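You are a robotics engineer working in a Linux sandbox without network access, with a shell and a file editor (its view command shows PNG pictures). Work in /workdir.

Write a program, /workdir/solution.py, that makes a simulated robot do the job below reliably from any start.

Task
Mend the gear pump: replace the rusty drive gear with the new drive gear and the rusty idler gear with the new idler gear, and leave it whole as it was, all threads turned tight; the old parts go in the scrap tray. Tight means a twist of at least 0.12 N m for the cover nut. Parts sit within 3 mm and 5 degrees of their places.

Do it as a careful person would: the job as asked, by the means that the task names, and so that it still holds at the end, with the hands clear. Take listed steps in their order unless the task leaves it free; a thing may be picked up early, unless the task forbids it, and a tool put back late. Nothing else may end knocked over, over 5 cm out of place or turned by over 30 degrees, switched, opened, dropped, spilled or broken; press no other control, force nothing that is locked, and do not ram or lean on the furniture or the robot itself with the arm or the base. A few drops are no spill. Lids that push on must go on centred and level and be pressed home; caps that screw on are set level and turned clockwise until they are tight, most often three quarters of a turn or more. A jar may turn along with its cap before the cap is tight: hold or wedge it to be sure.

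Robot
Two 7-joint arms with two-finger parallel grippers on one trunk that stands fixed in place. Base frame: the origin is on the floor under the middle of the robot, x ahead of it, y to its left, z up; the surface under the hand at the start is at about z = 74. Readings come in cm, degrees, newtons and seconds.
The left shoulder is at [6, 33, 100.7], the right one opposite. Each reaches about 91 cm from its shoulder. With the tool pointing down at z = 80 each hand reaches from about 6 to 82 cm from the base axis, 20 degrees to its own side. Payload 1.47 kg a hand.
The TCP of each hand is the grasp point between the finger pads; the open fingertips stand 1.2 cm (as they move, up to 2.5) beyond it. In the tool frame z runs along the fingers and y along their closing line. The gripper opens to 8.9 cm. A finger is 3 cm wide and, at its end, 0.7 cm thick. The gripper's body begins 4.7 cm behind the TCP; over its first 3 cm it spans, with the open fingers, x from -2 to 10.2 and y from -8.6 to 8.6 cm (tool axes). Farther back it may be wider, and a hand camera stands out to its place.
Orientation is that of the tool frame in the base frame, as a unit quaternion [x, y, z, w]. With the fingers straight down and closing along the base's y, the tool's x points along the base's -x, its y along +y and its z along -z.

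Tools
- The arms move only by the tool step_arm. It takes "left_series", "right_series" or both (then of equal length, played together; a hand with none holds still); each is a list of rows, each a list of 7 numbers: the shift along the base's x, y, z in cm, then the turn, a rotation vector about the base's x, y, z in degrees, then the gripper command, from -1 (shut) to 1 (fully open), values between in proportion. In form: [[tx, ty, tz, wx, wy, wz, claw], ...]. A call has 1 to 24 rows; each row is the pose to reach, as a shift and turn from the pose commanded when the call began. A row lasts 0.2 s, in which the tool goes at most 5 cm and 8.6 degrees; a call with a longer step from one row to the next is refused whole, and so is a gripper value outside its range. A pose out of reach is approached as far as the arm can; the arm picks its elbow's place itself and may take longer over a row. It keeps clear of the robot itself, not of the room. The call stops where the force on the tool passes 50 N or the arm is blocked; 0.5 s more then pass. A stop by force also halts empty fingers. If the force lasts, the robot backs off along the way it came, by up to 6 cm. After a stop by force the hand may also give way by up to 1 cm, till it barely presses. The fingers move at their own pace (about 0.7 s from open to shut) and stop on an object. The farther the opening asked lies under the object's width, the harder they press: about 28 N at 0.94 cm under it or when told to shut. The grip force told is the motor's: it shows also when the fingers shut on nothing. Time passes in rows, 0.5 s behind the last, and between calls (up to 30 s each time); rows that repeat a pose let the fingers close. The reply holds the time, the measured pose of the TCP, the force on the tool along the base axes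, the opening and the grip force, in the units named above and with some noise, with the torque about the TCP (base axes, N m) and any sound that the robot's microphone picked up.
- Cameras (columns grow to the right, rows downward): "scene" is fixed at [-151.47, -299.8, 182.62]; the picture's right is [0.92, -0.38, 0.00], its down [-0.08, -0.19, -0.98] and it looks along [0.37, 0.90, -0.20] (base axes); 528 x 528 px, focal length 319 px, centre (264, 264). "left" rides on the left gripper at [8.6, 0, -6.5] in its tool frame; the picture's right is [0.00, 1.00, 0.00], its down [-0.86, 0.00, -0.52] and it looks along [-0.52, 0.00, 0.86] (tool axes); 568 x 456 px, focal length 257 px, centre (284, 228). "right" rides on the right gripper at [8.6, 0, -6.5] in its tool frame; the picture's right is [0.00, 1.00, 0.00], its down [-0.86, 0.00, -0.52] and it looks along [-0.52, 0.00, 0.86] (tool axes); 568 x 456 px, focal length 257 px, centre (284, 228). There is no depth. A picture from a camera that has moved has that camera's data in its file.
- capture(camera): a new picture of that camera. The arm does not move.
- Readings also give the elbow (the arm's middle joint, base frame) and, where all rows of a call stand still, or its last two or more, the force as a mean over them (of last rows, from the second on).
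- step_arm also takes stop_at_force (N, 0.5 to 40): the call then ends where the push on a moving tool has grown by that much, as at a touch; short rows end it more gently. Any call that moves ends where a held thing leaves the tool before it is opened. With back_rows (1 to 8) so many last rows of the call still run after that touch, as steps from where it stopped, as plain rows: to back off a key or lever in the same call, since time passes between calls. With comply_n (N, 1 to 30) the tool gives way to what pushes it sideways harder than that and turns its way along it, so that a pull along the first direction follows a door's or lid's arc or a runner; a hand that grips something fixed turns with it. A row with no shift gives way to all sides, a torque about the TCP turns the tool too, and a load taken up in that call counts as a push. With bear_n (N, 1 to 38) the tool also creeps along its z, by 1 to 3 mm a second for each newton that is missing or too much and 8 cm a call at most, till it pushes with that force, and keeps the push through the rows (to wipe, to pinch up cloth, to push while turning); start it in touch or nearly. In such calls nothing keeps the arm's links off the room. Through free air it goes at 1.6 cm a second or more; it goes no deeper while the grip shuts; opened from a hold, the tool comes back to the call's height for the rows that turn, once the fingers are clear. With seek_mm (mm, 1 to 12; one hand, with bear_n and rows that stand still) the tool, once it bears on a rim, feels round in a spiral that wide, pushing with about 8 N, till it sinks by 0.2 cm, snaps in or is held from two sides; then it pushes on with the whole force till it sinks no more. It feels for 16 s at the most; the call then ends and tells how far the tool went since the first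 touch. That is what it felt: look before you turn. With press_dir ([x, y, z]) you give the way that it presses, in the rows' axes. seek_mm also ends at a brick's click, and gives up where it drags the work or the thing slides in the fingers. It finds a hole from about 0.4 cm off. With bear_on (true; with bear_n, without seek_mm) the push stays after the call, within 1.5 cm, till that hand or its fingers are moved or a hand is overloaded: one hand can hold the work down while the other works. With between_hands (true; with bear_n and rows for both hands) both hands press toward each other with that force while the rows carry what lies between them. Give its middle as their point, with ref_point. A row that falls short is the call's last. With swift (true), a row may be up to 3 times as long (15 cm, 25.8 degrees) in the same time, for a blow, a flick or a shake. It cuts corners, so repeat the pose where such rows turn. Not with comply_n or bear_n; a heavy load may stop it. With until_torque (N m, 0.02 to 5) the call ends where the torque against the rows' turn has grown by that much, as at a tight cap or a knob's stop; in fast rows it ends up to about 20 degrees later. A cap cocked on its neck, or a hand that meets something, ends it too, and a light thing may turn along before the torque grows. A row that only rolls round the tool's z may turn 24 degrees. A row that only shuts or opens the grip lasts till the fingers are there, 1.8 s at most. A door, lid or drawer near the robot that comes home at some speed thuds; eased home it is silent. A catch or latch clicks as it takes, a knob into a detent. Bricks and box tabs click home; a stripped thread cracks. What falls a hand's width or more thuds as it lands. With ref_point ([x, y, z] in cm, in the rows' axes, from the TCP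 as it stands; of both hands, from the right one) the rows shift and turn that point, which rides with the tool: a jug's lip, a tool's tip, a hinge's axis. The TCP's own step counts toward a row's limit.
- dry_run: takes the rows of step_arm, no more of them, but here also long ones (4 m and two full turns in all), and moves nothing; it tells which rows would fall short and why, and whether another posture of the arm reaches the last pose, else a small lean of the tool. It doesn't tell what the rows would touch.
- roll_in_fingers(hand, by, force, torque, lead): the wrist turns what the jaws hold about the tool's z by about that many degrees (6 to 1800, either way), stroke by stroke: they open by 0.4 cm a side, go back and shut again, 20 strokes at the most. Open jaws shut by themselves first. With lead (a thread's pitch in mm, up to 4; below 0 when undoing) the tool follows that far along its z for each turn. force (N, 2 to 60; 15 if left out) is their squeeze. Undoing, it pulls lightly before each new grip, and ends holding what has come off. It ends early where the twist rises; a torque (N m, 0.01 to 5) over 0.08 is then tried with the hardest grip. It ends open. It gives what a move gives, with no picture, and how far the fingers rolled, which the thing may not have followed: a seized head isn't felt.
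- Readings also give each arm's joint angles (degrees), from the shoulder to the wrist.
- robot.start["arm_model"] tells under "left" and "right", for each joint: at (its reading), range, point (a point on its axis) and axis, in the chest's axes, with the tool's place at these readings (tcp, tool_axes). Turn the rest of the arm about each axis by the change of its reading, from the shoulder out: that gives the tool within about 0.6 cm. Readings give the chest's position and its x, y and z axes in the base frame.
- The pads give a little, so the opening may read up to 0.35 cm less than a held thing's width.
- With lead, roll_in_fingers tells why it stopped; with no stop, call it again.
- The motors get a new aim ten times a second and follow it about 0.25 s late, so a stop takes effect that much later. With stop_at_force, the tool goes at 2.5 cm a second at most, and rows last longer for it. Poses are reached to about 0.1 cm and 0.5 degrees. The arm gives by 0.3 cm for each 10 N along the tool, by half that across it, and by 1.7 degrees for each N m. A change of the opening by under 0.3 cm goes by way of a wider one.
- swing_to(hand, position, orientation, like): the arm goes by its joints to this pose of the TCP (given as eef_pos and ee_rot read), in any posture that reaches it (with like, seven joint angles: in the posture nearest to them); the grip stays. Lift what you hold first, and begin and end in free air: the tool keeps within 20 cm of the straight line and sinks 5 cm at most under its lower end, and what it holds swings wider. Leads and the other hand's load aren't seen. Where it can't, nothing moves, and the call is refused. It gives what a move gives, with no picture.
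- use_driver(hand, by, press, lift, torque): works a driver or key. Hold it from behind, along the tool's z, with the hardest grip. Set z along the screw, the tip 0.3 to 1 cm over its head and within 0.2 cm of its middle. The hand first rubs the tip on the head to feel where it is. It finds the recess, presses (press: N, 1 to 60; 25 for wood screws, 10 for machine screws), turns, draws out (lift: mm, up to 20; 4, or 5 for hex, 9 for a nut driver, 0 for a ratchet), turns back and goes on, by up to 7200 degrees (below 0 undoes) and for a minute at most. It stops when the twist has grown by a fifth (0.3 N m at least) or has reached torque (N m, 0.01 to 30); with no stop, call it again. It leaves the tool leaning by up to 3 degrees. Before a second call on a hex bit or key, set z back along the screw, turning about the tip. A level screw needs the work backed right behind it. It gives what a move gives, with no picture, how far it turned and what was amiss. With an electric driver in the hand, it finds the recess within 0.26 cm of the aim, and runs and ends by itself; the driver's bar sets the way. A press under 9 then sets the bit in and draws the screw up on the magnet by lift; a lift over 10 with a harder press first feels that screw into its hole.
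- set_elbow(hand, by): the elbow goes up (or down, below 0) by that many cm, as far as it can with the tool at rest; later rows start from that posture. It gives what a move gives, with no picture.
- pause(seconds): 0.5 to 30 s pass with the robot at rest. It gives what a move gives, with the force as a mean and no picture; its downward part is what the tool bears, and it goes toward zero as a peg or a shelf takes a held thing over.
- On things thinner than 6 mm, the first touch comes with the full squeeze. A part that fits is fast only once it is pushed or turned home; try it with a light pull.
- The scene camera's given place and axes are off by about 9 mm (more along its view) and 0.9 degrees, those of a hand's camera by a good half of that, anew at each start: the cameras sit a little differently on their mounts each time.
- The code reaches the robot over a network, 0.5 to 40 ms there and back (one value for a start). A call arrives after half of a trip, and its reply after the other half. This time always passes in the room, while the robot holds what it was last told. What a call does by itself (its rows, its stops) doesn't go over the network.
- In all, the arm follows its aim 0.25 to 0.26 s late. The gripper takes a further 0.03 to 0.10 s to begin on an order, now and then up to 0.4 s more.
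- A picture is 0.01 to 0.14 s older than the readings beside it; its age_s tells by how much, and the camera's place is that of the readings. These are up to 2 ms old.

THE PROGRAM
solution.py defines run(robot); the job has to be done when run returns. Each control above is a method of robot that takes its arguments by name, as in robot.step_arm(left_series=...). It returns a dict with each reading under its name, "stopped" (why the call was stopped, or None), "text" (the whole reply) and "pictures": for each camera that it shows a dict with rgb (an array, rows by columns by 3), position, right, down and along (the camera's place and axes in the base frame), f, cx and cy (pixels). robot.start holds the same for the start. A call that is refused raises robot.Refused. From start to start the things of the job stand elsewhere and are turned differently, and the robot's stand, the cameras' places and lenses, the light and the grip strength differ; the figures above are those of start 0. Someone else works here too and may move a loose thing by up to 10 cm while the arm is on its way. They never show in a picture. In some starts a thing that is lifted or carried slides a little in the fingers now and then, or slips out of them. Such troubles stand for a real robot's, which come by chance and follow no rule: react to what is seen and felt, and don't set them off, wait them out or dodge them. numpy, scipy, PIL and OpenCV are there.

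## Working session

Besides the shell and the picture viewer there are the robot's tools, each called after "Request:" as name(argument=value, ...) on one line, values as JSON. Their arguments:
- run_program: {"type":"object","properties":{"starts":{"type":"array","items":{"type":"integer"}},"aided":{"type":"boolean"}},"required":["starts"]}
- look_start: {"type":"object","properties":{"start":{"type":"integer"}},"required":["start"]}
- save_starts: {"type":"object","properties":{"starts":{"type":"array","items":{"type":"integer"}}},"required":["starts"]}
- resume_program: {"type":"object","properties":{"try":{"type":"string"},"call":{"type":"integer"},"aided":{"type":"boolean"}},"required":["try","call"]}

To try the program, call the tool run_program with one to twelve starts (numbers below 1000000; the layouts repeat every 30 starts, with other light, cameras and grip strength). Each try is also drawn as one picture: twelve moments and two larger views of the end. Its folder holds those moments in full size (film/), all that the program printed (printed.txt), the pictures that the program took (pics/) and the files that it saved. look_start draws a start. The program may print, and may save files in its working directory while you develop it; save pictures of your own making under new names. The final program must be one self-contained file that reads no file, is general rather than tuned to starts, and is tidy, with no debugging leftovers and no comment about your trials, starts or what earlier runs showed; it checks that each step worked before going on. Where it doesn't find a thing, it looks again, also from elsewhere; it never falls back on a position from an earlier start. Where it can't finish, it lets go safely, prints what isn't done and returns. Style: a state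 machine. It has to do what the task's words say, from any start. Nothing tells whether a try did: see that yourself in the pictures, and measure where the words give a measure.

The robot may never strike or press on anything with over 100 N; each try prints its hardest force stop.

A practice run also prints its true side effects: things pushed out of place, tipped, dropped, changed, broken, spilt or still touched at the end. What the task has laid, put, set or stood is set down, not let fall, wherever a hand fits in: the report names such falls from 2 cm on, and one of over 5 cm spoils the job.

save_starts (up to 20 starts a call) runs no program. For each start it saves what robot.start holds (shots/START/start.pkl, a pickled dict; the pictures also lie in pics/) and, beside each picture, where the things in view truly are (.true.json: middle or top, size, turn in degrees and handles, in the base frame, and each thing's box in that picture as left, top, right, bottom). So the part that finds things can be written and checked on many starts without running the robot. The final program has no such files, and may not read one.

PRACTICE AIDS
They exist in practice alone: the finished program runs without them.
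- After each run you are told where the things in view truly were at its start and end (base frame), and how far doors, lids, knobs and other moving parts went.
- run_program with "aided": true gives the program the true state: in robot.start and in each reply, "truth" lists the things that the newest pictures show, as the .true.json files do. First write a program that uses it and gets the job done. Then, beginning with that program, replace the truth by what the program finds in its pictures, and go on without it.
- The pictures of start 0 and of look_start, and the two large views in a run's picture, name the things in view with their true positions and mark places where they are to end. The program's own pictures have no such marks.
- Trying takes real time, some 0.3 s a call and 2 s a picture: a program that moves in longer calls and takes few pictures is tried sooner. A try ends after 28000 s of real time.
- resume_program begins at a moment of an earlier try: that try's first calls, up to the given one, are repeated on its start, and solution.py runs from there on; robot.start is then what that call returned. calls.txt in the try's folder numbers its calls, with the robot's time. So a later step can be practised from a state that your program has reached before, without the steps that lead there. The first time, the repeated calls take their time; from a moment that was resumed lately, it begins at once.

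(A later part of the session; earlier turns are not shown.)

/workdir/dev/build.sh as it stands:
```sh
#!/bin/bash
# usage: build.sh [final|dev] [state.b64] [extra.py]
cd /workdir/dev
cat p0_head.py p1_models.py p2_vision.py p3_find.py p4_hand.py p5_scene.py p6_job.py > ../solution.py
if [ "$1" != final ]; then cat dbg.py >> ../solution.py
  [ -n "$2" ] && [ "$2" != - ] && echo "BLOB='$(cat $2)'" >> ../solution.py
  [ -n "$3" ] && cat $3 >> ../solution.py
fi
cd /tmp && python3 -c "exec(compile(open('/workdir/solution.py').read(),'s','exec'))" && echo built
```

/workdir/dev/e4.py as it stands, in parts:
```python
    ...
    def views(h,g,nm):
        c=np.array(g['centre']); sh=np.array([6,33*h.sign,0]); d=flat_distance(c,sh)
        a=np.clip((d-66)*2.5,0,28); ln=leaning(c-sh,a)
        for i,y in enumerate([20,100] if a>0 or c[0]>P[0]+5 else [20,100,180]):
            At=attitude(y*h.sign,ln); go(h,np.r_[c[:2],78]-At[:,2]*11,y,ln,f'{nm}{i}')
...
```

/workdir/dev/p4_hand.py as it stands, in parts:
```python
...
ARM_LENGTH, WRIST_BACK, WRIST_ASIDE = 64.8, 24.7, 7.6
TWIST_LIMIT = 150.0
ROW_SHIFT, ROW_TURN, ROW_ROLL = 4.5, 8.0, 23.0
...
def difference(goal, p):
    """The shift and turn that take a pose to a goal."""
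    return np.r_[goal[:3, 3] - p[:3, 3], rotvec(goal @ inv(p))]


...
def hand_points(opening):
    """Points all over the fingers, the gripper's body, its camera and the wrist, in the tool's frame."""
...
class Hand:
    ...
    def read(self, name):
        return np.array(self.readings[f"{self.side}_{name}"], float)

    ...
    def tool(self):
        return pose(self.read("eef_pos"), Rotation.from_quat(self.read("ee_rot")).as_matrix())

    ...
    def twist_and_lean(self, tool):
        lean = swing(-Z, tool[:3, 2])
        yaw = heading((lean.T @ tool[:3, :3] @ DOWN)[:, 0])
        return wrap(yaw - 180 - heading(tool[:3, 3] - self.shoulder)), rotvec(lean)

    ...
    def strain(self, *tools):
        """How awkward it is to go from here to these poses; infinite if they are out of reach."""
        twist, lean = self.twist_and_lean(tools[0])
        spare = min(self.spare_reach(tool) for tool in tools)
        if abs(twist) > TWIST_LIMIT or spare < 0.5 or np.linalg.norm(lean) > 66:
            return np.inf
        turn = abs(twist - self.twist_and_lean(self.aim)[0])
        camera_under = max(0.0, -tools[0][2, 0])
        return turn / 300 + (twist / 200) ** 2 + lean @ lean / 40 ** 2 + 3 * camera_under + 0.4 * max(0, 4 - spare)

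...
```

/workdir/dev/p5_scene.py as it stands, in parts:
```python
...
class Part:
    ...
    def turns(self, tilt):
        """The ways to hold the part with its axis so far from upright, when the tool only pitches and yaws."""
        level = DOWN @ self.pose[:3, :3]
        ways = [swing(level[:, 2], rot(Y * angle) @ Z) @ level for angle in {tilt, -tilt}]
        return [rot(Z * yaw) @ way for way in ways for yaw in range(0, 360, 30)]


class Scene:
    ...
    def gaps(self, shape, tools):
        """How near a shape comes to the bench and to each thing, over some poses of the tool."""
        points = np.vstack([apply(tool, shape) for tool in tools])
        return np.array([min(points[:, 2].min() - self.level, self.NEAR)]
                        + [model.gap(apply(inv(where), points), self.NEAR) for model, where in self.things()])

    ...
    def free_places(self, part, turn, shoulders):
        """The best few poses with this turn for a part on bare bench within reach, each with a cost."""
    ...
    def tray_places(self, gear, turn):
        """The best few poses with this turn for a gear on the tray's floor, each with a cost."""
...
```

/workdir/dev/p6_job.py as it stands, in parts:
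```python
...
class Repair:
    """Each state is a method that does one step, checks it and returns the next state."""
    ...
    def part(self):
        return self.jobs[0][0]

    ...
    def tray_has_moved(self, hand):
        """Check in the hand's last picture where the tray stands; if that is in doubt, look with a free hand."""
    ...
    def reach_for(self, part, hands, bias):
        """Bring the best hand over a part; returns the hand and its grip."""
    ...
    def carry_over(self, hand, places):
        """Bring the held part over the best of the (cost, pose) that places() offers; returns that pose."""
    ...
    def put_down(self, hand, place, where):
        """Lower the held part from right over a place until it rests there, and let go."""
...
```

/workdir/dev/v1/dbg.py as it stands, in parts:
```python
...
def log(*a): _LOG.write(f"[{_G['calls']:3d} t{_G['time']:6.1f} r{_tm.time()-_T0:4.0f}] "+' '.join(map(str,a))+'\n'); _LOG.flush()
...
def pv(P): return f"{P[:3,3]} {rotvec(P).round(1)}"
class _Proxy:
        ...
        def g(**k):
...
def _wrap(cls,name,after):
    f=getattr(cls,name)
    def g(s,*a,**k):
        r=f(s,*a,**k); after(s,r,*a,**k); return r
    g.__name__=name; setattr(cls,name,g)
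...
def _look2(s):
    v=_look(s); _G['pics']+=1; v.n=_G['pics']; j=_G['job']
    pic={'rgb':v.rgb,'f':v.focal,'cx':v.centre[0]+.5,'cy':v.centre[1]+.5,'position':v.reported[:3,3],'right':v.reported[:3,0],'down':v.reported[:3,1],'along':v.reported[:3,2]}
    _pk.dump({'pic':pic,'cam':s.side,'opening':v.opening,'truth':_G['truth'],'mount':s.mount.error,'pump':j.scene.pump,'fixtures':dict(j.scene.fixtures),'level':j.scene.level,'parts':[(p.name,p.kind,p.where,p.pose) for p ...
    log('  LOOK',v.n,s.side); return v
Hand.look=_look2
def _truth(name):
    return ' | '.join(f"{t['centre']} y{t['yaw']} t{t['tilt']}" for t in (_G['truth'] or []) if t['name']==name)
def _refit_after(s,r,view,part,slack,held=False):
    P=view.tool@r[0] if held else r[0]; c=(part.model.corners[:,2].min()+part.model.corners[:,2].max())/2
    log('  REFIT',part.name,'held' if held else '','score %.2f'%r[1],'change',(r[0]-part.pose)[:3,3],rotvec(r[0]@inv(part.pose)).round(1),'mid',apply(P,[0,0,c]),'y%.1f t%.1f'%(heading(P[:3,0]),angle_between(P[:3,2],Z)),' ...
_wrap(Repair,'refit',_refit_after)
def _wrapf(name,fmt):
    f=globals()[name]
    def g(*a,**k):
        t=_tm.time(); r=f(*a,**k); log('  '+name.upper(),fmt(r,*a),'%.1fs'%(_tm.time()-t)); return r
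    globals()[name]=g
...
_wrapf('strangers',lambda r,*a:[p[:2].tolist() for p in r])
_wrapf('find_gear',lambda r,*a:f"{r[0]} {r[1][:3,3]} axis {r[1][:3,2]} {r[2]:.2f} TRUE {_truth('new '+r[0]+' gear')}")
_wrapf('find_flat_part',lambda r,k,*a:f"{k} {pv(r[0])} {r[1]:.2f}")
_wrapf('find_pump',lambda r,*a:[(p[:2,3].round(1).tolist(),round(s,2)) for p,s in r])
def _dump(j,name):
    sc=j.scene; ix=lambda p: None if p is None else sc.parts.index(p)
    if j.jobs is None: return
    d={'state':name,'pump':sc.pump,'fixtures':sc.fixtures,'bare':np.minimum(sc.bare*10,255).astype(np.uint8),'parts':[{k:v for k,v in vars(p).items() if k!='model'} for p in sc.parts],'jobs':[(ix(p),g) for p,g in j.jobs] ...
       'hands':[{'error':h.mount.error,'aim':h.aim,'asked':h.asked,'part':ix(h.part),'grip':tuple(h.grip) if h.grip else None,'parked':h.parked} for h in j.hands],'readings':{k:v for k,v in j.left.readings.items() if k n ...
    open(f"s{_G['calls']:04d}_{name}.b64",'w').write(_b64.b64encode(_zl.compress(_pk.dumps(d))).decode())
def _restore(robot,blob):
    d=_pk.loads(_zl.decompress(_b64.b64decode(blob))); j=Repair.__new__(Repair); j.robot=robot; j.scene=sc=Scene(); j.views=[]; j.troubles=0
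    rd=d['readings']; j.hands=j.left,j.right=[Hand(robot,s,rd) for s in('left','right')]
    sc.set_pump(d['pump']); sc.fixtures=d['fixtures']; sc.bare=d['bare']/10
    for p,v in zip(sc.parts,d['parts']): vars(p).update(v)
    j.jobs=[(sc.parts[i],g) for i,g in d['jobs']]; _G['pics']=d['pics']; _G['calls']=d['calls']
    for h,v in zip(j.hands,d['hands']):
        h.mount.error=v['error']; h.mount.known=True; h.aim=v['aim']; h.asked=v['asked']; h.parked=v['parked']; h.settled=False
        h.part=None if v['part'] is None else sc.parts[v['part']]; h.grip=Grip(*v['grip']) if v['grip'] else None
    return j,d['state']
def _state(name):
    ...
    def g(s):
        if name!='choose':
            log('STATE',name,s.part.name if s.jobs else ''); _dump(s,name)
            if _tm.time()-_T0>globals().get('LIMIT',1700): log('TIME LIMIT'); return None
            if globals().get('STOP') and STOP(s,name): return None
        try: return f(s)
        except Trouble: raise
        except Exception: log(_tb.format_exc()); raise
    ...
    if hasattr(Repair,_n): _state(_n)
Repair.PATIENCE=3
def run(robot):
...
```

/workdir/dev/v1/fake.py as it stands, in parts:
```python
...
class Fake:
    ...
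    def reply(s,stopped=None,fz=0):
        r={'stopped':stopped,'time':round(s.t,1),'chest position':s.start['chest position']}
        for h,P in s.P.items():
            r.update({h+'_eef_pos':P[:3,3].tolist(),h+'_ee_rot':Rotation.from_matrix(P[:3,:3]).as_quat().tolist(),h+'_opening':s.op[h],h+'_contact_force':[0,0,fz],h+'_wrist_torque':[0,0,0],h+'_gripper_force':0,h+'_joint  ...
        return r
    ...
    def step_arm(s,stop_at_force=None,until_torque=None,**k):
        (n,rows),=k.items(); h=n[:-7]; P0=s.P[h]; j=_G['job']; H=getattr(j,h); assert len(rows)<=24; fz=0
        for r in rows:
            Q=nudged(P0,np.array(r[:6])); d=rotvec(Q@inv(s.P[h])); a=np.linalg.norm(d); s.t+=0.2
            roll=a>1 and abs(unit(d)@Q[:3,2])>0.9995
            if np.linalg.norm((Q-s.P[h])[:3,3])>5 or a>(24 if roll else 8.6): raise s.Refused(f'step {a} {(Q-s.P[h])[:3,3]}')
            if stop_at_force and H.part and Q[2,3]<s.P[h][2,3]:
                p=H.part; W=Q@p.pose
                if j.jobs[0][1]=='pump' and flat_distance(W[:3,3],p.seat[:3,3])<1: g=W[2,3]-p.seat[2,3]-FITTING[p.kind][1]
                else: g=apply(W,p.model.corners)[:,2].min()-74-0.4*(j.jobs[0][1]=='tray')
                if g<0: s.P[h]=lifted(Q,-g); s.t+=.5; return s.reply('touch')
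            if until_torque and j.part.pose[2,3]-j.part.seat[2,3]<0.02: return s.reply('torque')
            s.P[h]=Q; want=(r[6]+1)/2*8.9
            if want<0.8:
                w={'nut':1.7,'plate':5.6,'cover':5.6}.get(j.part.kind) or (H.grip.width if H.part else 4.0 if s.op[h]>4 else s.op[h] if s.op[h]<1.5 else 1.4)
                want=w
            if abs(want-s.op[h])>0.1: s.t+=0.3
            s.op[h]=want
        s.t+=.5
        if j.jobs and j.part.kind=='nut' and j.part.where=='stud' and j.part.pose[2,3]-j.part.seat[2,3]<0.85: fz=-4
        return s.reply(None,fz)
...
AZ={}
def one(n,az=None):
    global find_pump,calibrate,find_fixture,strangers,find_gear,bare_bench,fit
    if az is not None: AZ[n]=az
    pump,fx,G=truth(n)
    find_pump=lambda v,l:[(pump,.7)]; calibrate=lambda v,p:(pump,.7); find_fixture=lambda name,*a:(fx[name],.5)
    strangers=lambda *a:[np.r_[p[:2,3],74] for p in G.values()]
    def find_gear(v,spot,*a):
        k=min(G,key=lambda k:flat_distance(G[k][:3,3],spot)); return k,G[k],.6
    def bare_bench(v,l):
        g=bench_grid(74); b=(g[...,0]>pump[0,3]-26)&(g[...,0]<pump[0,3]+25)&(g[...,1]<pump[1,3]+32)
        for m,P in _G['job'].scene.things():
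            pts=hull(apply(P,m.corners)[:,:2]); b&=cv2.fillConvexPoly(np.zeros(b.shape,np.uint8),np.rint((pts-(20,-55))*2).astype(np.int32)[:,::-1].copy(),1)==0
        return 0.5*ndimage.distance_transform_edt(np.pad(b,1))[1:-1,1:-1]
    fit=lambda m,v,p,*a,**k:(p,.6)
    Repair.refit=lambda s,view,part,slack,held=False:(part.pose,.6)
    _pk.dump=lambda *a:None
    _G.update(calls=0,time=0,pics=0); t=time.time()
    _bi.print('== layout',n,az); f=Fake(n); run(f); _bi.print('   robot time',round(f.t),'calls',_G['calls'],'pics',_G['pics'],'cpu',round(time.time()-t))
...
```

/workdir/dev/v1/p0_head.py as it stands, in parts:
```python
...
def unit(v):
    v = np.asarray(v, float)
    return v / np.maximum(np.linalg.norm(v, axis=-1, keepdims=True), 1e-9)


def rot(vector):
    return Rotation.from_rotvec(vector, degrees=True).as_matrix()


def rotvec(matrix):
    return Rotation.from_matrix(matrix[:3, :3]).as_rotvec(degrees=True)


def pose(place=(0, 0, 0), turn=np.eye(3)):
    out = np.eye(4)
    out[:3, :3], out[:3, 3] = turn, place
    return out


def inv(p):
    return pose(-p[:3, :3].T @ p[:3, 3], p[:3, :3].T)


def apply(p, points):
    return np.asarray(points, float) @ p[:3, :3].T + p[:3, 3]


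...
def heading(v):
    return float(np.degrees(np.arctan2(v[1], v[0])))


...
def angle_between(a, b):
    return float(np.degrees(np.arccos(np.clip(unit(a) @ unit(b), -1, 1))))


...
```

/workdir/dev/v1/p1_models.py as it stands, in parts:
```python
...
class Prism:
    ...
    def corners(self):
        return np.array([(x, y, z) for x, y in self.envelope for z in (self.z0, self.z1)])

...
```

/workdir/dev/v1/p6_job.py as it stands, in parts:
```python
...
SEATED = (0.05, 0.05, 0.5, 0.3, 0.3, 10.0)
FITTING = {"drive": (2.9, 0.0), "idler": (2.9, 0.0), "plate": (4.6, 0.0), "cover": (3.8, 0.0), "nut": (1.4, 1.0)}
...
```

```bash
            regrip = self.goal == "pump" and not (grip.mounts and hand.serves(part.seat))
            return 7 * regrip + 2.5 * (hand is self.right)

        for _ in range(3):
            planned = part.pose
            hand, grip = self.reach_for(part, self.hands, detour)
            if part.where != "pump":
                self.sight(hand, part)
            if np.linalg.norm((part.pose - planned)[:3, 3]) < 0.5:
                break
        lift = 5.0 if scene.over_pump(part.pose[:3, 3]) else 1.0
        self.close_in(hand, part.pose @ grip.tool, grip.clear)
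        hand.take(part, grip, part.pose)
        if hand.feel(lifted(hand.aim, lift), 15, pace=0.5):
            raise Trouble(f"the {part.name} does not lift")
        return self.choose

    def carry_over(self, hand, places):
        """Bring the held part over the best of the (cost, pose) that places() offers; returns that pose."""
        scene = self.scene
        for _ in range(2):
            shape, body, options = hand.shape(None), hand_points(hand.grip.clear), []
            for cost, place in places():
                tool = place @ inv(hand.part.pose)
                hover = lifted(tool, scene.rise_to_cruise(shape, tool))
                cost += hand.strain(tool, hover)
                if np.isfinite(cost):
                    cost += scene.crowding(body, [lifted(tool, h) for h in (0.1, 3, 6)] + [hover])
                    options.append((cost, hand, hover, tool, place))
            _, place = self.approach(options)
            if not self.load_has_slid(hand):
                break
        return place

    def put_down(self, hand, place, where):
        """Lower the held part from right over a place until it rests there, and let go."""
        part = hand.part
        tool = place @ inv(part.pose)
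        hand.move(lifted(tool, 2.5))
        touched = hand.feel(lifted(tool, -1.5), 3, pace=0.25)
        off = abs(hand.tool[2, 3] - tool[2, 3])
        if not touched or off > 0.8 + 0.7 * (hand.deliveries - 1):
            self.scene.bare[np.linalg.norm(bench_grid(place[2, 3]) - place[:3, 3], axis=2) < 5] = 0
            raise Trouble(f"the {part.name} did not come to rest where it should")
        hand.release(where if off < 0.8 else "lost")
        part.pose = lifted(part.pose, place[2, 3] - part.pose[2, 3])
        self.withdraw(hand)

    def set_aside(self):
        """Set the held part down on bare bench within the left hand's reach, as upright as the grip allows."""
        scene, hand, part = self.scene, self.holder, self.part
        tilts = {0: 0.0, 66: 3.0, 90: 6.0} if part.is_gear else {0: 0.0, 15: 3.0} if part.kind == "nut" else {0: 0.0}

        def places():
            for tilt, penalty in tilts.items():
                for turn in part.turns(tilt):
                    if np.degrees(np.arccos(-(turn @ part.pose[2, :3])[2].clip(-1, 1))) < 66:
                        for cost, place in scene.free_places(part, turn, {tuple(h.shoulder) for h in (hand, self.left)}):
                            top_away = turn[:, 2] @ unit((place[:3, 3] - self.left.shoulder) * (1, 1, 0))
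                            yield cost + penalty + 2 * top_away, place

        place = self.carry_over(hand, places)
        self.put_down(hand, place, "lost" if place[2, 2] < 0.99 else "bench" if self.goal == "bench" else "loose")
        if self.goal != "bench":
            self.setbacks += 1
        return self.choose if self.setbacks <= self.PATIENCE else self.finish

    def scrap(self):
        """Lay the held gear down in the tray."""
        scene, hand, gear = self.scene, self.holder, self.part
        place = self.carry_over(hand, lambda: [(cost + max(0, 66 - tilt) / 8, place) for tilt in (48, 58, 66, 90)
                                               for turn in gear.turns(tilt) for cost, place in scene.tray_places(gear, turn)])
        hover = hand.aim
        if self.tray_has_moved(hand) or hand.aim is not hover:
            return self.choose
        self.put_down(hand, place, "tray")
        hand.look()
        if self.tray_has_moved(hand):
            gear.where = "lost"
        return self.choose

    def lower_home(self, hand, tool):
        """Lower the held part until the tool is at this pose, feeling for the way in; returns whether it got there."""
        part = hand.part
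        home = THREAD_START + 0.25 if part.kind == "nut" else 0.4
        hand.move(lifted(tool, min(FIRST_TOUCH[part.kind] + 2.5, hand.aim[2, 3] - tool[2, 3])))
        for attempt in range(4):
            if attempt:
                hand.seek(6 if part.is_flat else 8)
            height = hand.tool[2, 3] - tool[2, 3]
            if height > home and not hand.feel(lifted(hand.aim, home - 1.2 - height), 4):
                return False
            if hand.tool[2, 3] - tool[2, 3] < home:
                return part.kind != "nut" or hand.feel(lifted(hand.aim, 0.9), 4, pace=0.15)
        return False

    def mount(self):
        """Fit the held part into or onto the pump."""
        scene, hand, part = self.scene, self.holder, self.part
        seat = self.carry_over(hand, lambda: [(0.0, seat) for seat in scene.seats(part)])
        if not self.lower_home(hand, seat @ inv(part.pose)):
            raise Trouble(f"the {part.name} does not go home")
        if part.kind == "nut":
            hand.release("stud")
            part.pose = pose(seat[:3, 3] + Z * THREAD_START, rot(Z * heading(part.pose[:3, 0])))
            return self.choose
        hand.release("pump")
        part.pose = seat
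        self.withdraw(hand)
        if self.sight_fitted(hand, part) > 0.35:
            part.where = "lost"
            raise Trouble(f"the {part.name} is not down on its seat")
        part.pose[2, 3] = seat[2, 3]
        return self.choose

    def grip_nut(self, way):
        """Shut the left hand's fingers on a nut on its stud, for turning it up (1) or down (-1)."""
        nut = self.part
        for hand in self.hands:
            self.withdraw(hand)
        hand, grip = self.reach_for(nut, [self.left], lambda h, g, tool: way * h.twist_and_lean(tool)[0] / 20 + 99 * g.cost)
        self.sight_fitted(hand, nut)
        self.close_in(hand, nut.pose @ grip.tool, grip.clear)
        self.regrip(hand, nut, grip, hand.twist_and_lean(hand.aim)[0])
        return hand, grip

    def stroke(self, hand, nut, to_twist, pace=ROW_ROLL, pull=0.0, **options):
        """Turn the gripped nut along its thread until the wrist has this twist; returns whether that was stopped."""
        start, angle = hand.aim, to_twist - hand.twist_and_lean(hand.aim)[0]
        rise = max(PITCH * angle / 360, nut.seat[2, 3] - nut.pose[2, 3])
        poses = [lifted(spun(start, -angle * f), rise * f) for f in shares(abs(angle) / pace)]
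        poses += [lifted(poses[-1], pull)] * (3 if pull else 0)
        stopped = any(hand.send(poses[k:k + 24], **options) for k in range(0, len(poses), 24))
        turned = hand.twist_and_lean(hand.aim)[0] - to_twist + angle
        nut.pose = lifted(spun(nut.pose, turned), rise * turned / angle)
        return stopped

    def regrip(self, hand, nut, grip, twist):
        """Open, roll by whole faces of the nut to about this twist, and shut again."""
        rise = nut.pose[2, 3] + grip.tool[2, 3] - hand.aim[2, 3]
        angle = 60 * round((twist - hand.twist_and_lean(hand.aim)[0]) / 60)
        poses = [lifted(spun(hand.aim, -angle * f), rise * f) for f in (0, *shares(abs(angle) / ROW_ROLL))]
        hand.send(poses + poses[-1:], [grip.clear] * len(poses) + [0.0])
        if abs(hand.opening - grip.width) > 0.35:
            nut.where = "lost"
            raise Trouble("the fingers missed the nut")

    def unscrew(self):
        nut = self.part
        hand, grip = self.grip_nut(1)
        nut.where = "stud"
        for _ in range(14):
            if self.stroke(hand, nut, TWIST_LIMIT, pull=0.25):
                raise Trouble("the nut does not turn")
            if hand.force[2] > -1.5:
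                top = hand.aim
                if not hand.feel(lifted(top, 1.2), 5):
                    hand.take(nut, grip, hand.tool @ inv(grip.tool))
                    return self.choose
                hand.move(top)
            self.regrip(hand, nut, grip, -TWIST_LIMIT)
        raise Trouble("the nut does not come off")

    def tighten(self):
        """Run the nut down until it bites, then draw it up in small steps to twice the twist that is asked."""
        nut = self.part
        hand, grip = self.grip_nut(-1)
        for _ in range(14):
            slow = nut.pose[2, 3] - nut.seat[2, 3] < 0.2
            if self.stroke(hand, nut, -TWIST_LIMIT, 8 if slow else ROW_ROLL, until_torque=0.15):
                break
            self.regrip(hand, nut, grip, TWIST_LIMIT)
        else:
            raise Trouble("the nut does not get tight")
        twists = [0.0]
        while np.mean(twists[-2:]) < 2 * TIGHT and len(twists) < 14:
            hand.send([spun(hand.aim, 2.5)])
            nut.pose = spun(nut.pose, -2.5)
            twists.append(hand.read("wrist_torque")[2])
        hand.set_fingers(grip.clear)
        self.withdraw(hand)
        if self.sight_fitted(hand, nut) > 0.25 or np.mean(twists[-2:]) < 2 * TIGHT:
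            raise Trouble("the nut is not tight on the cover")
        nut.where = "pump"
        return self.choose

    # -- states: trouble and the end

    def recover(self):
        """Get the hands clear, then go on from what is known."""
        for hand in self.hands:
            if not hand.parked:
                if not hand.part and hand.asked < 3:
                    hand.set_fingers(3.2)
                self.withdraw(hand)
        if self.jobs is not None:
            return self.choose
        return self.survey if self.left.mount.known else self.find_pump

    def finish(self):
        """Leave nothing in the hands, take them clear of the work and tell how things stand."""
        undone = self.skipped + (self.jobs or [])
        steps = [self.recover, lambda: self.holder and self.set_aside(), lambda: self.park(self.left),
                 lambda: self.park(self.right)]
        for step in steps:
            try:
                step()
            except Exception as trouble:
                print(f"In finish: {trouble}")
        if self.jobs is None:
            print("Not done: the things of the job were not all found, so the pump is as it was.")
        elif undone:
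            print("Not done: " + "; ".join(f"{part.name} to the {goal}" for part, goal in undone) + ".")
        else:
            print("The pump is mended.")


def run(robot):
    repair = Repair(robot)
    repair.run(repair.find_pump)
E
```

```text
(no output)
```

```bash
cd /workdir/dev
python3 - <<'E'
def sub(f,a,b,n=1):
    s=open(f).read(); assert s.count(a)>=1,(f,a); open(f,'w').write(s.replace(a,b,n))
f='p6_job.py'
s=open(f).read()
a=s.index("        place = self.carry_over(hand, lambda: [(cost + max(0, 66"); b=s.index('        self.put_down(hand, place, "tray")')
s=s[:a]+'''
        def places():
            return [(cost + max(0, 66 - tilt) / 8, place) for tilt in (48, 58, 66, 90)
                    for turn in gear.turns(tilt) for cost, place in scene.tray_places(gear, turn)]

        place = self.carry_over(hand, places)
        if self.tray_has_moved(hand) or hand.parked:
            place = self.carry_over(hand, places)
'''+s[b:]
s=s.replace("hand.asked < 3:","hand.asked < 1:")
s=s.replace("""        hand, grip = self.reach_for(nut, [self.left], lambda h, g, tool: way * h.twist_and_lean(tool)[0] / 20 + 99 * g.cost)
""","""        hand, grip = self.reach_for(nut, [self.left],
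                                    lambda h, g, tool: way * h.twist_and_lean(tool)[0] / 20 if g.mounts else np.inf)
""")
s=s.replace("""                    if np.degrees(np.arccos(-(turn @ part.pose[2, :3])[2].clip(-1, 1))) < 66:
                        for cost, place in scene.free_places(part, turn, {tuple(h.shoulder) for h in (hand, self.left)}):
                            top_away = turn[:, 2] @ unit((place[:3, 3] - self.left.shoulder) * (1, 1, 0))
                            yield cost + penalty + 2 * top_away, place
""","""                    for cost, place in scene.free_places(part, turn, (hand.shoulder, self.left.shoulder)):
                        top_away = turn[:, 2] @ unit((place[:3, 3] - self.left.shoulder) * (1, 1, 0))
                        yield cost + penalty + 2 * top_away, place
""")
open(f,'w').write(s)
sub('p5_scene.py','''        return [rot(Z * yaw) @ way for way in ways for yaw in range(0, 360, 30)]''','''        ways = [way for way in ways if angle_between(way @ self.pose[2, :3], -Z) < LEAN_LIMIT]
        return [rot(Z * yaw) @ way for way in ways for yaw in range(0, 360, 30)]''')
sub('p4_hand.py','TWIST_LIMIT = 150.0','TWIST_LIMIT, LEAN_LIMIT = 150.0, 64.0')
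sub('p4_hand.py','np.linalg.norm(lean) > 66','np.linalg.norm(lean) > LEAN_LIMIT')
# dbg
s=open('dbg.py').read()
a=s.index('def _refit_after'); b=s.index('def _wrapf')
s=s[:a]+'''_bf=best_fit
def best_fit(model,views,starts,slack,others=(),held=False):
    t=_tm.time(); r=_bf(model,views,starts,slack,others,held); part=_G['job'].part
    P=views[0].tool@r[0] if held else r[0]; c=(model.corners[:,2].min()+model.corners[:,2].max())/2
    log('  REFIT',part.name,'held' if held else 'seated' if slack is SEATED else '','score %.2f'%r[1],'change',(r[0]-starts[0])[:3,3],rotvec(r[0]@inv(starts[0])).round(1),'mid',apply(P,[0,0,c]),'y%.1f t%.1f'%(heading(P[:3,0]),angle_between(P[:3,2],Z)),'TRUE',_truth(part.name),'%.1fs'%(_tm.time()-t))
    return r
_wrap(Repair,'load_has_slid',lambda s,r,h: r and log('  SLID'))
_wrap(Repair,'tray_has_moved',lambda s,r,h: log('  TRAY moved',r,pv(s.scene.fixtures['tray']),'TRUE',_truth('scrap tray')))
_wrap(Repair,'examine',lambda s,r,spot,rad,w: log('  EXAMINE',spot,rad,r,[(p.name,p.where) for p in w]))
_wrap(Repair,'reach_for',lambda s,r,part,*a: log('  GRIP',r[0].side,'width',r[1].width,'mounts',r[1].mounts,'lean in part %.0f'%angle_between(r[1].tool[:3,2],-Z),'twist,lean',*np.round([(t:=r[0].twist_and_lean(r[0].aim))[0],np.linalg.norm(t[1])]),'gaps',s.scene.gaps(hand_points(r[1].clear),[part.pose@r[1].tool]).min().round(2)))
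_wrap(Repair,'carry_over',lambda s,r,h,pl: log('  PLACE',r[:3,3],'tilt %.0f'%angle_between(r[:3,2],Z),'twist,lean',*np.round([(t:=h.twist_and_lean(h.aim))[0],np.linalg.norm(t[1])]),'cam %.1f'%h.aim[2,0]))
'''+s[b:]
s=s.replace("_wrapf('find_flat_part',lambda r,k,*a:f\"{k} {pv(r[0])} {r[1]:.2f}\")","for _n in ('find_flat','find_nut','find_cocked'): _wrapf(_n,lambda r,*a:f\"{pv(r[0])} {r[1]:.2f} TRUE {_truth(_G['job'].part.name)}\")\n_wrapf('looks_rusty',lambda r,*a:r)")
s=s.replace("TRUE {_truth('new '+r[0]+' gear')}","TRUE {_truth(_G['job'].part.name if _G['job'].jobs else 'new '+r[0]+' gear')}")
s=s.replace("log('  LOOK',v.n,s.side)","log('  LOOK',v.n,s.side,'aim-tool',difference(s.aim,s.tool))")
s=s.replace("j.troubles=0","j.setbacks=0; j.skipped=[]; j.dice=np.random.default_rng(0)")
s=s.replace("'parked':h.parked}","'parked':h.parked,'deliveries':h.deliveries}").replace("h.settled=False\n","h.settled=False; h.deliveries=v.get('deliveries',1)\n")
s=s.replace("for p,v in zip(sc.parts,d['parts']): vars(p).update(v)","for p,v in zip(sc.parts,d['parts']):\n        vars(p).update(v)\n        if p in sc.new and p.where=='bench': p.where='loose'")
s=s.replace("Repair.PATIENCE=3","Repair.PATIENCE=5").replace("globals().get('LIMIT',1700)","globals().get('LIMIT',2000)")
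open('dbg.py','w').write(s)
s=open('fake.py').read()
s=s.replace("h+'_wrist_torque':[0,0,0]","h+'_wrist_torque':[0,0,0.3]")
s=s.replace("g=W[2,3]-p.seat[2,3]-FITTING[p.kind][1]","g=W[2,3]-p.seat[2,3]-0.95*(p.kind=='nut')")
s=s.replace("            if until_torque and","            if stop_at_force==4 and H.part and Q[2,3]>s.P[h][2,3]: return s.reply('touch')\n            if until_torque and")
s=s.replace("""                w={'nut':1.7,'plate':5.6,'cover':5.6}.get(j.part.kind) or (H.grip.width if H.part else 4.0 if s.op[h]>4 else s.op[h] if s.op[h]<1.5 else 1.4)
""","""                w={'nut':1.7,'plate':5.6,'cover':5.6}.get(j.part.kind) or (H.grip.width if H.part else 4.0 if s.op[h]>3.9 else 1.4)
""")
s=s.replace("""    def find_gear(v,spot,*a):
""","""    def find_gear(v,spot,*a):
        j=_G['job']
        if j.jobs: return j.part.kind,j.part.pose,.6
""")
s=s.replace("""    Repair.refit=lambda s,view,part,slack,held=False:(part.pose,.6)
""","""    best_fit=lambda m,v,st,*a,**k:(st[0],.6); search=lambda m,v,st,*a,**k:st; home_in=lambda m,v,st,*a:(st[0],0); looks_rusty=lambda *a:_G['job'].part.is_rusty
""").replace("bare_bench,fit\n","bare_bench,fit,best_fit,search,home_in,looks_rusty\n")
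s=s.replace("def one(n,az=None):","def one(n,az=None):\n    global _LOG; _LOG=open(f'log{n}_{az}.txt','w')")
open('fake.py','w').write(s)
E
./build.sh dev && time python3 fake.py 4 1; grep -E "STATE|GRIP|PLACE|PRINT|Error|line" /tmp/fk/log1_None.txt | cut -c1-160
```

```text
built
== layout 4 None
t562.6 The pump is mended.
   robot time 563 calls 364 pics 46 cpu 6
== layout 1 None
t600.6 The pump is mended.
   robot time 601 calls 395 pics 51 cpu 6
[  0 t   0.0 r   6] STATE find_pump 
[  4 t  11.5 r   6] STATE calibrate 
[ 47 t  47.1 r   7] STATE survey 
[ 71 t  62.5 r   7] STATE unscrew cover nut
[ 74 t  64.9 r   7]   GRIP left width 1.7 mounts True lean in part 0 twist,lean -111.0 0.0 gaps 0.4
[ 96 t 133.4 r   7] STATE set_aside cover nut
[100 t 136.0 r   8]   PLACE [47.  18.5 74. ] tilt 0 twist,lean 79.0 0.0 cam 0.0
[104 t 141.9 r   8] STATE unscrew cover nut
[107 t 146.0 r   8]   GRIP left width 1.7 mounts True lean in part 0 twist,lean -100.0 0.0 gaps 0.4
[129 t 214.3 r   8] STATE set_aside cover nut
[133 t 217.1 r   8]   PLACE [47. 29. 74.] tilt 0 twist,lean 66.0 0.0 cam 0.0
[137 t 223.0 r   8] STATE pick_up pump cover
[139 t 225.4 r   8]   GRIP left width 5.6 mounts True lean in part 0 twist,lean 105.0 0.0 gaps 0.75
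[143 t 232.6 r   8] STATE set_aside pump cover
[147 t 235.6 r   8]   PLACE [60.5 36.5 74. ] tilt 0 twist,lean -4.0 0.0 cam 0.0
[151 t 241.5 r   8] STATE pick_up wear plate
[153 t 244.5 r   8]   GRIP left width 5.6 mounts True lean in part 0 twist,lean -75.0 0.0 gaps 0.55
[157 t 251.7 r   8] STATE set_aside wear plate
[161 t 254.3 r   9]   PLACE [45.5  9.5 74. ] tilt 0 twist,lean -119.0 0.0 cam 0.0
[165 t 260.2 r   9] STATE pick_up rusty drive gear
[167 t 262.8 r   9]   GRIP left width 1.4 mounts True lean in part 0 twist,lean -77.0 0.0 gaps 0.53
[171 t 270.0 r   9] STATE scrap rusty drive gear
[175 t 273.0 r   9]   PLACE [49.77 -9.5  77.01] tilt 58 twist,lean -48.0 58.0 cam 0.8
[181 t 279.4 r   9] STATE pick_up rusty idler gear
[183 t 282.2 r  10]   GRIP left width 1.4 mounts True lean in part 0 twist,lean -43.0 0.0 gaps 0.33
[187 t 289.4 r  10] STATE scrap rusty idler gear
[191 t 293.0 r  10]   PLACE [47.54 -3.07 77.01] tilt 58 twist,lean 43.0 58.0 cam 0.8
[197 t 299.4 r  10] STATE pick_up new drive gear
[199 t 302.6 r  10]   GRIP left width 1.4 mounts True lean in part 15 twist,lean 54.0 15.0 gaps 0.56
[205 t 308.7 r  10] STATE mount new drive gear
[209 t 311.1 r  10]   PLACE [61.  20.3 79.5] tilt 0 twist,lean 43.0 15.0 cam 0.3
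[215 t 318.9 r  10] STATE pick_up new idler gear
[217 t 322.1 r  11]   GRIP left width 1.4 mounts False lean in part 105 twist,lean -59.0 13.0 gaps 0.16
[223 t 328.2 r  11] STATE set_aside new idler gear
[227 t 333.2 r  11]   PLACE [45.5 41.  76. ] tilt 90 twist,lean 17.0 15.0 cam -0.3
[231 t 339.1 r  11] STATE hunt new idler gear
[243 t 346.8 r  11] STATE pick_up new idler gear
[245 t 349.9 r  11]   GRIP left width 1.4 mounts True lean in part 45 twist,lean 21.0 45.0 gaps 0.39
[251 t 356.0 r  11] STATE mount new idler gear
[255 t 361.2 r  11]   PLACE [61.  16.7 79.5] tilt 0 twist,lean -72.0 45.0 cam -0.7
[261 t 369.0 r  12] STATE pick_up wear plate
[263 t 372.4 r  12]   GRIP left width 5.6 mounts True lean in part 0 twist,lean -119.0 0.0 gaps 0.5
[269 t 378.5 r  12] STATE mount wear plate
[273 t 381.5 r  12]   PLACE [61.  18.5 80.5] tilt 0 twist,lean -75.0 0.0 cam 0.0
[279 t 390.1 r  12] STATE pick_up pump cover
[281 t 392.9 r  12]   GRIP left width 5.6 mounts True lean in part 0 twist,lean -4.0 0.0 gaps 0.5
[287 t 399.0 r  12] STATE mount pump cover
[291 t 402.4 r  12]   PLACE [61.  18.5 81.3] tilt 0 twist,lean 105.0 0.0 cam 0.0
[297 t 410.6 r  12] STATE pick_up cover nut
[299 t 412.8 r  12]   GRIP left width 1.7 mounts True lean in part 0 twist,lean 79.0 0.0 gaps 0.4
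[305 t 418.9 r  12] STATE mount cover nut
[309 t 421.3 r  12]   PLACE [61.  24.3 82.9] tilt 0 twist,lean 69.0 0.0 cam 0.0
[313 t 425.9 r  12] STATE tighten cover nut
[316 t 428.2 r  12]   GRIP left width 1.7 mounts True lean in part 0 twist,lean 129.0 0.0 gaps 0.75
[345 t 503.5 r  12] STATE pick_up cover nut
[347 t 506.1 r  12]   GRIP left width 1.7 mounts True lean in part 0 twist,lean 66.0 0.0 gaps 0.4
[353 t 512.2 r  12] STATE mount cover nut
[357 t 514.8 r  12]   PLACE [61.  12.7 82.9] tilt 0 twist,lean 50.0 0.0 cam 0.0
[361 t 519.4 r  12] STATE tighten cover nut
[364 t 521.7 r  12]   GRIP left width 1.7 mounts True lean in part 0 twist,lean 110.0 0.0 gaps 0.75
[393 t 596.8 r  12] STATE finish 
[393 t 596.8 r  12] STATE recover 
[395 t 600.6 r  12] PRINT The pump is mended.
real	0m12.847s
user	0m12.819s
sys	0m0.216s
```

```bash
cd /workdir/dev
sed -i 's/tilts = {0: 0.0, 66: 3.0, 90: 6.0} if part.is_gear else/tilts = {0: 0.0, 90: 6.0} if part.is_gear else/' p6_job.py
./build.sh dev && (python3 fake.py $(seq 0 14) > /tmp/f1.txt & python3 fake.py $(seq 15 29) > /tmp/f2.txt; wait); cat /tmp/f1.txt /tmp/f2.txt | tr '\n' ' ' | sed 's/== /\n/g' | cut -c1-400; for n in $(seq 0 29); do echo -n "$n: "; grep -A3 -E "STATE pick_up new" /tmp/fk/log${n}_None.txt | grep -v step_ >/dev/null; awk '/STATE/{s=$0} /GRIP/ && s~/pick_up new/' /tmp/fk/log${n}_None.txt | sed 's/.*GRIP//; s/width//; s/mounts//; s/lean in part/lp/; s/twist,lean//' | tr '\n' '|'; echo; done
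```

```text
built

layout 0 None t561.8 The pump is mended.    robot time 562 calls 364 pics 46 cpu 6 
layout 1 None t600.6 The pump is mended.    robot time 601 calls 395 pics 51 cpu 6 
layout 2 None t612.8 The pump is mended.    robot time 613 calls 397 pics 51 cpu 7 
layout 3 None t563.5 The pump is mended.    robot time 563 calls 366 pics 46 cpu 7 
layout 4 None t562.6 The pump is mended.    robot time 563 calls 364 pics 46 cpu 6 
layout 5 None t562.0 The pump is mended.    robot time 562 calls 364 pics 46 cpu 7 
layout 6 None t562.7 The pump is mended.    robot time 563 calls 365 pics 46 cpu 8 
layout 7 None t603.4 The pump is mended.    robot time 603 calls 403 pics 51 cpu 8 
layout 8 None t557.2 The pump is mended.    robot time 557 calls 364 pics 46 cpu 7 
layout 9 None t570.4 The pump is mended.    robot time 570 calls 369 pics 46 cpu 7 
layout 10 None t584.0 The pump is mended.    robot time 584 calls 372 pics 46 cpu 7 
layout 11 None t582.1 The pump is mended.    robot time 582 calls 371 pics 46 cpu 6 
layout 12 None t561.8 The pump is mended.    robot time 562 calls 364 pics 46 cpu 6 
layout 13 None t562.8 The pump is mended.    robot time 563 calls 364 pics 46 cpu 8 
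layout 14 None t575.5 The pump is mended.    robot time 575 calls 367 pics 46 cpu 7 
layout 15 None t607.6 The pump is mended.    robot time 608 calls 400 pics 51 cpu 7 
layout 16 None t559.6 The pump is mended.    robot time 560 calls 364 pics 46 cpu 8 
layout 17 None t561.4 The pump is mended.    robot time 561 calls 364 pics 46 cpu 6 
layout 18 None t614.8 The pump is mended.    robot time 615 calls 401 pics 51 cpu 8 
layout 19 None t599.8 The pump is mended.    robot time 600 calls 396 pics 51 cpu 8 
layout 20 None t569.2 The pump is mended.    robot time 569 calls 367 pics 46 cpu 7 
layout 21 None t564.3 The pump is mended.    robot time 564 calls 366 pics 46 cpu 8 
layout 22 None t613.4 The pump is mended.    robot time 613 calls 401 pics 51 cpu 9 
layout 23 None t611.9 The pump is mended.    robot time 612 calls 399 pics 51 cpu 8 
layout 24 None t563.4 The pump is mended.    robot time 563 calls 364 pics 46 cpu 8 
layout 25 None t569.7 The pump is mended.    robot time 570 calls 367 pics 46 cpu 8 
layout 26 None t562.4 The pump is mended.    robot time 562 calls 364 pics 46 cpu 7 
layout 27 None t558.8 The pump is mended.    robot time 559 calls 364 pics 46 cpu 5 
layout 28 None t580.9 The pump is mended.    robot time 581 calls 371 pics 46 cpu 6 
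layout 29 None t559.2 The pump is mended.    robot time 559 calls 364 pics 46 cpu 5 
0:  left  1.4  True lp 15  -2.0 15.0 gaps 0.56| left  1.4  True lp 0  -26.0 0.0 gaps 0.33|
1:  left  1.4  True lp 15  54.0 15.0 gaps 0.56| left  1.4  False lp 105  -59.0 13.0 gaps 0.16| left  1.4  True lp 45  21.0 45.0 gaps 0.39|
2:  left  1.4  True lp 30  34.0 30.0 gaps 0.58| left  1.4  False lp 120  22.0 5.0 gaps 0.21| left  1.4  True lp 45  20.0 45.0 gaps 0.39|
3:  left  1.4  True lp 0  14.0 0.0 gaps 0.53| left  1.4  True lp 0  -3.0 0.0 gaps 0.33|
4:  left  1.4  True lp 0  52.0 0.0 gaps 0.53| left  1.4  True lp 0  85.0 0.0 gaps 0.33|
5:  left  1.4  True lp 0  14.0 0.0 gaps 0.53| left  1.4  True lp 0  20.0 0.0 gaps 0.33|
6:  left  1.4  True lp 0  16.0 0.0 gaps 0.53| left  1.4  True lp 0  5.0 0.0 gaps 0.33|
7:  left  1.4  True lp 0  58.0 0.0 gaps 0.53| left  1.4  False lp 90  54.0 30.0 gaps 0.1| left  1.4  True lp 45  22.0 45.0 gaps 0.39|
8:  left  1.4  True lp 0  -42.0 0.0 gaps 0.53| left  1.4  True lp 15  -20.0 15.0 gaps 0.36|
9:  left  1.4  True lp 15  2.0 15.0 gaps 0.56| left  1.4  True lp 0  5.0 0.0 gaps 0.33|
10:  right  1.4  True lp 30  149.0 36.0 gaps 0.58| left  1.4  True lp 0  7.0 0.0 gaps 0.33|
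11:  left  1.4  True lp 0  50.0 0.0 gaps 0.53| right  1.4  True lp 0  -20.0 0.0 gaps 0.33|
12:  left  1.4  True lp 0  15.0 0.0 gaps 0.53| left  1.4  True lp 15  -24.0 15.0 gaps 0.36|
13:  left  1.4  True lp 0  27.0 0.0 gaps 0.53| left  1.4  True lp 0  -6.0 0.0 gaps 0.33|
14:  left  1.4  True lp 30  23.0 30.0 gaps 0.58| left  1.4  True lp 0  13.0 0.0 gaps 0.33|
15:  left  1.4  True lp 15  38.0 15.0 gaps 0.56| right  1.4  False lp 120  22.0 26.0 gaps 0.2| left  1.4  True lp 45  -23.0 45.0 gaps 0.39|
16:  left  1.4  True lp 0  28.0 0.0 gaps 0.53| left  1.4  True lp 0  16.0 0.0 gaps 0.33|
17:  left  1.4  True lp 0  48.0 0.0 gaps 0.53| left  1.4  True lp 15  22.0 15.0 gaps 0.36|
18:  left  1.4  True lp 15  55.0 15.0 gaps 0.56| right  4.0  False lp 90  -14.0 0.0 gaps 0.75| left  1.4  True lp 45  36.0 45.0 gaps 0.39|
19:  left  1.4  True lp 15  30.0 15.0 gaps 0.56| left  4.0  False lp 120  65.0 5.0 gaps 0.75| left  1.4  True lp 45  -56.0 45.0 gaps 0.39|
20:  left  1.4  True lp 0  6.0 0.0 gaps 0.53| left  1.4  True lp 15  -3.0 15.0 gaps 0.36|
21:  left  1.4  True lp 0  55.0 0.0 gaps 0.53| left  1.4  True lp 15  44.0 15.0 gaps 0.36|
22:  left  1.4  True lp 0  51.0 0.0 gaps 0.53| right  4.0  False lp 120  -18.0 6.0 gaps 0.75| left  1.4  True lp 45  -6.0 45.0 gaps 0.39|
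23:  left  1.4  True lp 30  35.0 30.0 gaps 0.58| right  4.0  False lp 105  55.0 20.0 gaps 0.75| left  1.4  True lp 45  18.0 45.0 gaps 0.39|
24:  left  1.4  True lp 0  -31.0 0.0 gaps 0.53| left  1.4  True lp 0  -14.0 0.0 gaps 0.33|
25:  left  1.4  True lp 15  29.0 15.0 gaps 0.56| left  1.4  True lp 0  -39.0 0.0 gaps 0.33|
26:  left  1.4  True lp 15  56.0 15.0 gaps 0.56| left  1.4  True lp 0  40.0 0.0 gaps 0.33|
27:  left  1.4  True lp 30  19.0 30.0 gaps 0.58| left  1.4  True lp 15  16.0 15.0 gaps 0.36|
28:  right  1.4  True lp 45  -3.0 25.0 gaps 0.59| left  1.4  True lp 0  -6.0 0.0 gaps 0.33|
29:  left  1.4  True lp 0  53.0 0.0 gaps 0.53| left  1.4  True lp 0  84.0 0.0 gaps 0.33|
```

Request:
run_program(starts=[1,0], aided=true)

```text
start 1: the program ran to its end; ended at 722 s after 405 calls; force stops 0; side effects: none; picture: runs/015_start1/film.png
truly, at the start (base frame, cm): new drive gear middle [75.1, 26.7, 78.7], turned -117.0 degrees; new idler gear middle [59.2, 1.0, 76.5], turned -1.0 degrees; wear plate middle [61.0, 18.5, 80.9], turned -90.0 degrees; pump cover middle [61.0, 18.5, 82.4], turned -90.0 degrees; cover nut middle [61.0, 24.3, 83.7], turned -90.0 degrees; cover nut middle [61.0, 12.7, 83.7], turned -90.0 degrees; rusty drive gear middle [61.0, 20.3, 80.3], turned -90.0 degrees; scrap top [49.7, -7.5, 74.4], turned -88.0 degrees; scrap tray middle [49.7, -7.5, 75.7], turned -88.0 degrees
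truly, at the end (base frame, cm): new drive gear middle [61.0, 20.3, 80.3], turned -149.0 degrees; wear plate middle [61.0, 18.5, 80.9], turned -90.0 degrees; pump cover middle [61.0, 18.5, 82.4], turned -90.0 degrees; cover nut middle [61.0, 24.3, 83.7], turned 13.0 degrees; cover nut middle [61.0, 12.7, 83.7], turned 13.0 degrees; rusty drive gear middle [49.4, -11.2, 76.5], turned -133.0 degrees; rusty idler gear middle [49.9, -3.0, 76.4], turned -86.0 degrees; scrap top [49.6, -7.5, 74.4], turned -88.0 degrees; turning holder middle [54.3, -78.2, 78.3], turned -90.0 degrees
t721.5 The pump is mended.

start 0: the program ran to its end; ended at 1013 s after 514 calls; force stops 0; side effects: none; picture: runs/015_start0/film.png
truly, at the start (base frame, cm): new drive gear middle [67.2, -10.0, 78.7], turned 68.0 degrees; new idler gear middle [64.3, 8.7, 77.4], turned -139.0 degrees; wear plate middle [51.0, 3.5, 80.9], turned -90.0 degrees; pump cover middle [51.0, 3.5, 82.4], turned -90.0 degrees; cover nut middle [51.0, 9.3, 83.7], turned -90.0 degrees; cover nut middle [51.0, -2.3, 83.7], turned -90.0 degrees; rusty drive gear middle [51.0, 5.3, 80.3], turned -90.0 degrees; scrap top [40.0, -22.5, 74.4], turned -90.0 degrees; scrap tray middle [40.0, -22.5, 75.7], turned -90.0 degrees
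truly, at the end (base frame, cm): wear plate middle [51.0, 3.5, 80.9], turned -90.0 degrees; pump cover middle [41.0, 24.5, 75.0], turned -150.0 degrees; cover nut middle [36.5, 3.5, 74.7], turned 30.0 degrees; cover nut middle [51.5, 21.6, 74.7], turned 90.0 degrees; rusty drive gear middle [44.0, -24.0, 76.5], turned 0.0 degrees; rusty idler gear middle [38.2, -18.1, 76.4], turned -51.0 degrees; scrap top [39.9, -22.5, 74.4], turned -89.0 degrees; scrap tray middle [39.9, -22.5, 75.7], turned -89.0 degrees
t284.3 In set_aside: the pump cover slipped out of the fingers
t481.3 In hunt: the pump cover is not to be seen
t576.5 In set_aside: the pump cover slipped out of the fingers
t814.6 In mount: the pump cover does not go home
t865.2 In mount: the pump cover does not go home
t929.1 In mount: the pump cover does not go home
t994.3 In mount: the pump cover does not go home
t1012.8 Not done: pump cover to the pump; cover nut to the pump; cover nut to the pump.
```

View /workdir/runs/015_start1/film.png

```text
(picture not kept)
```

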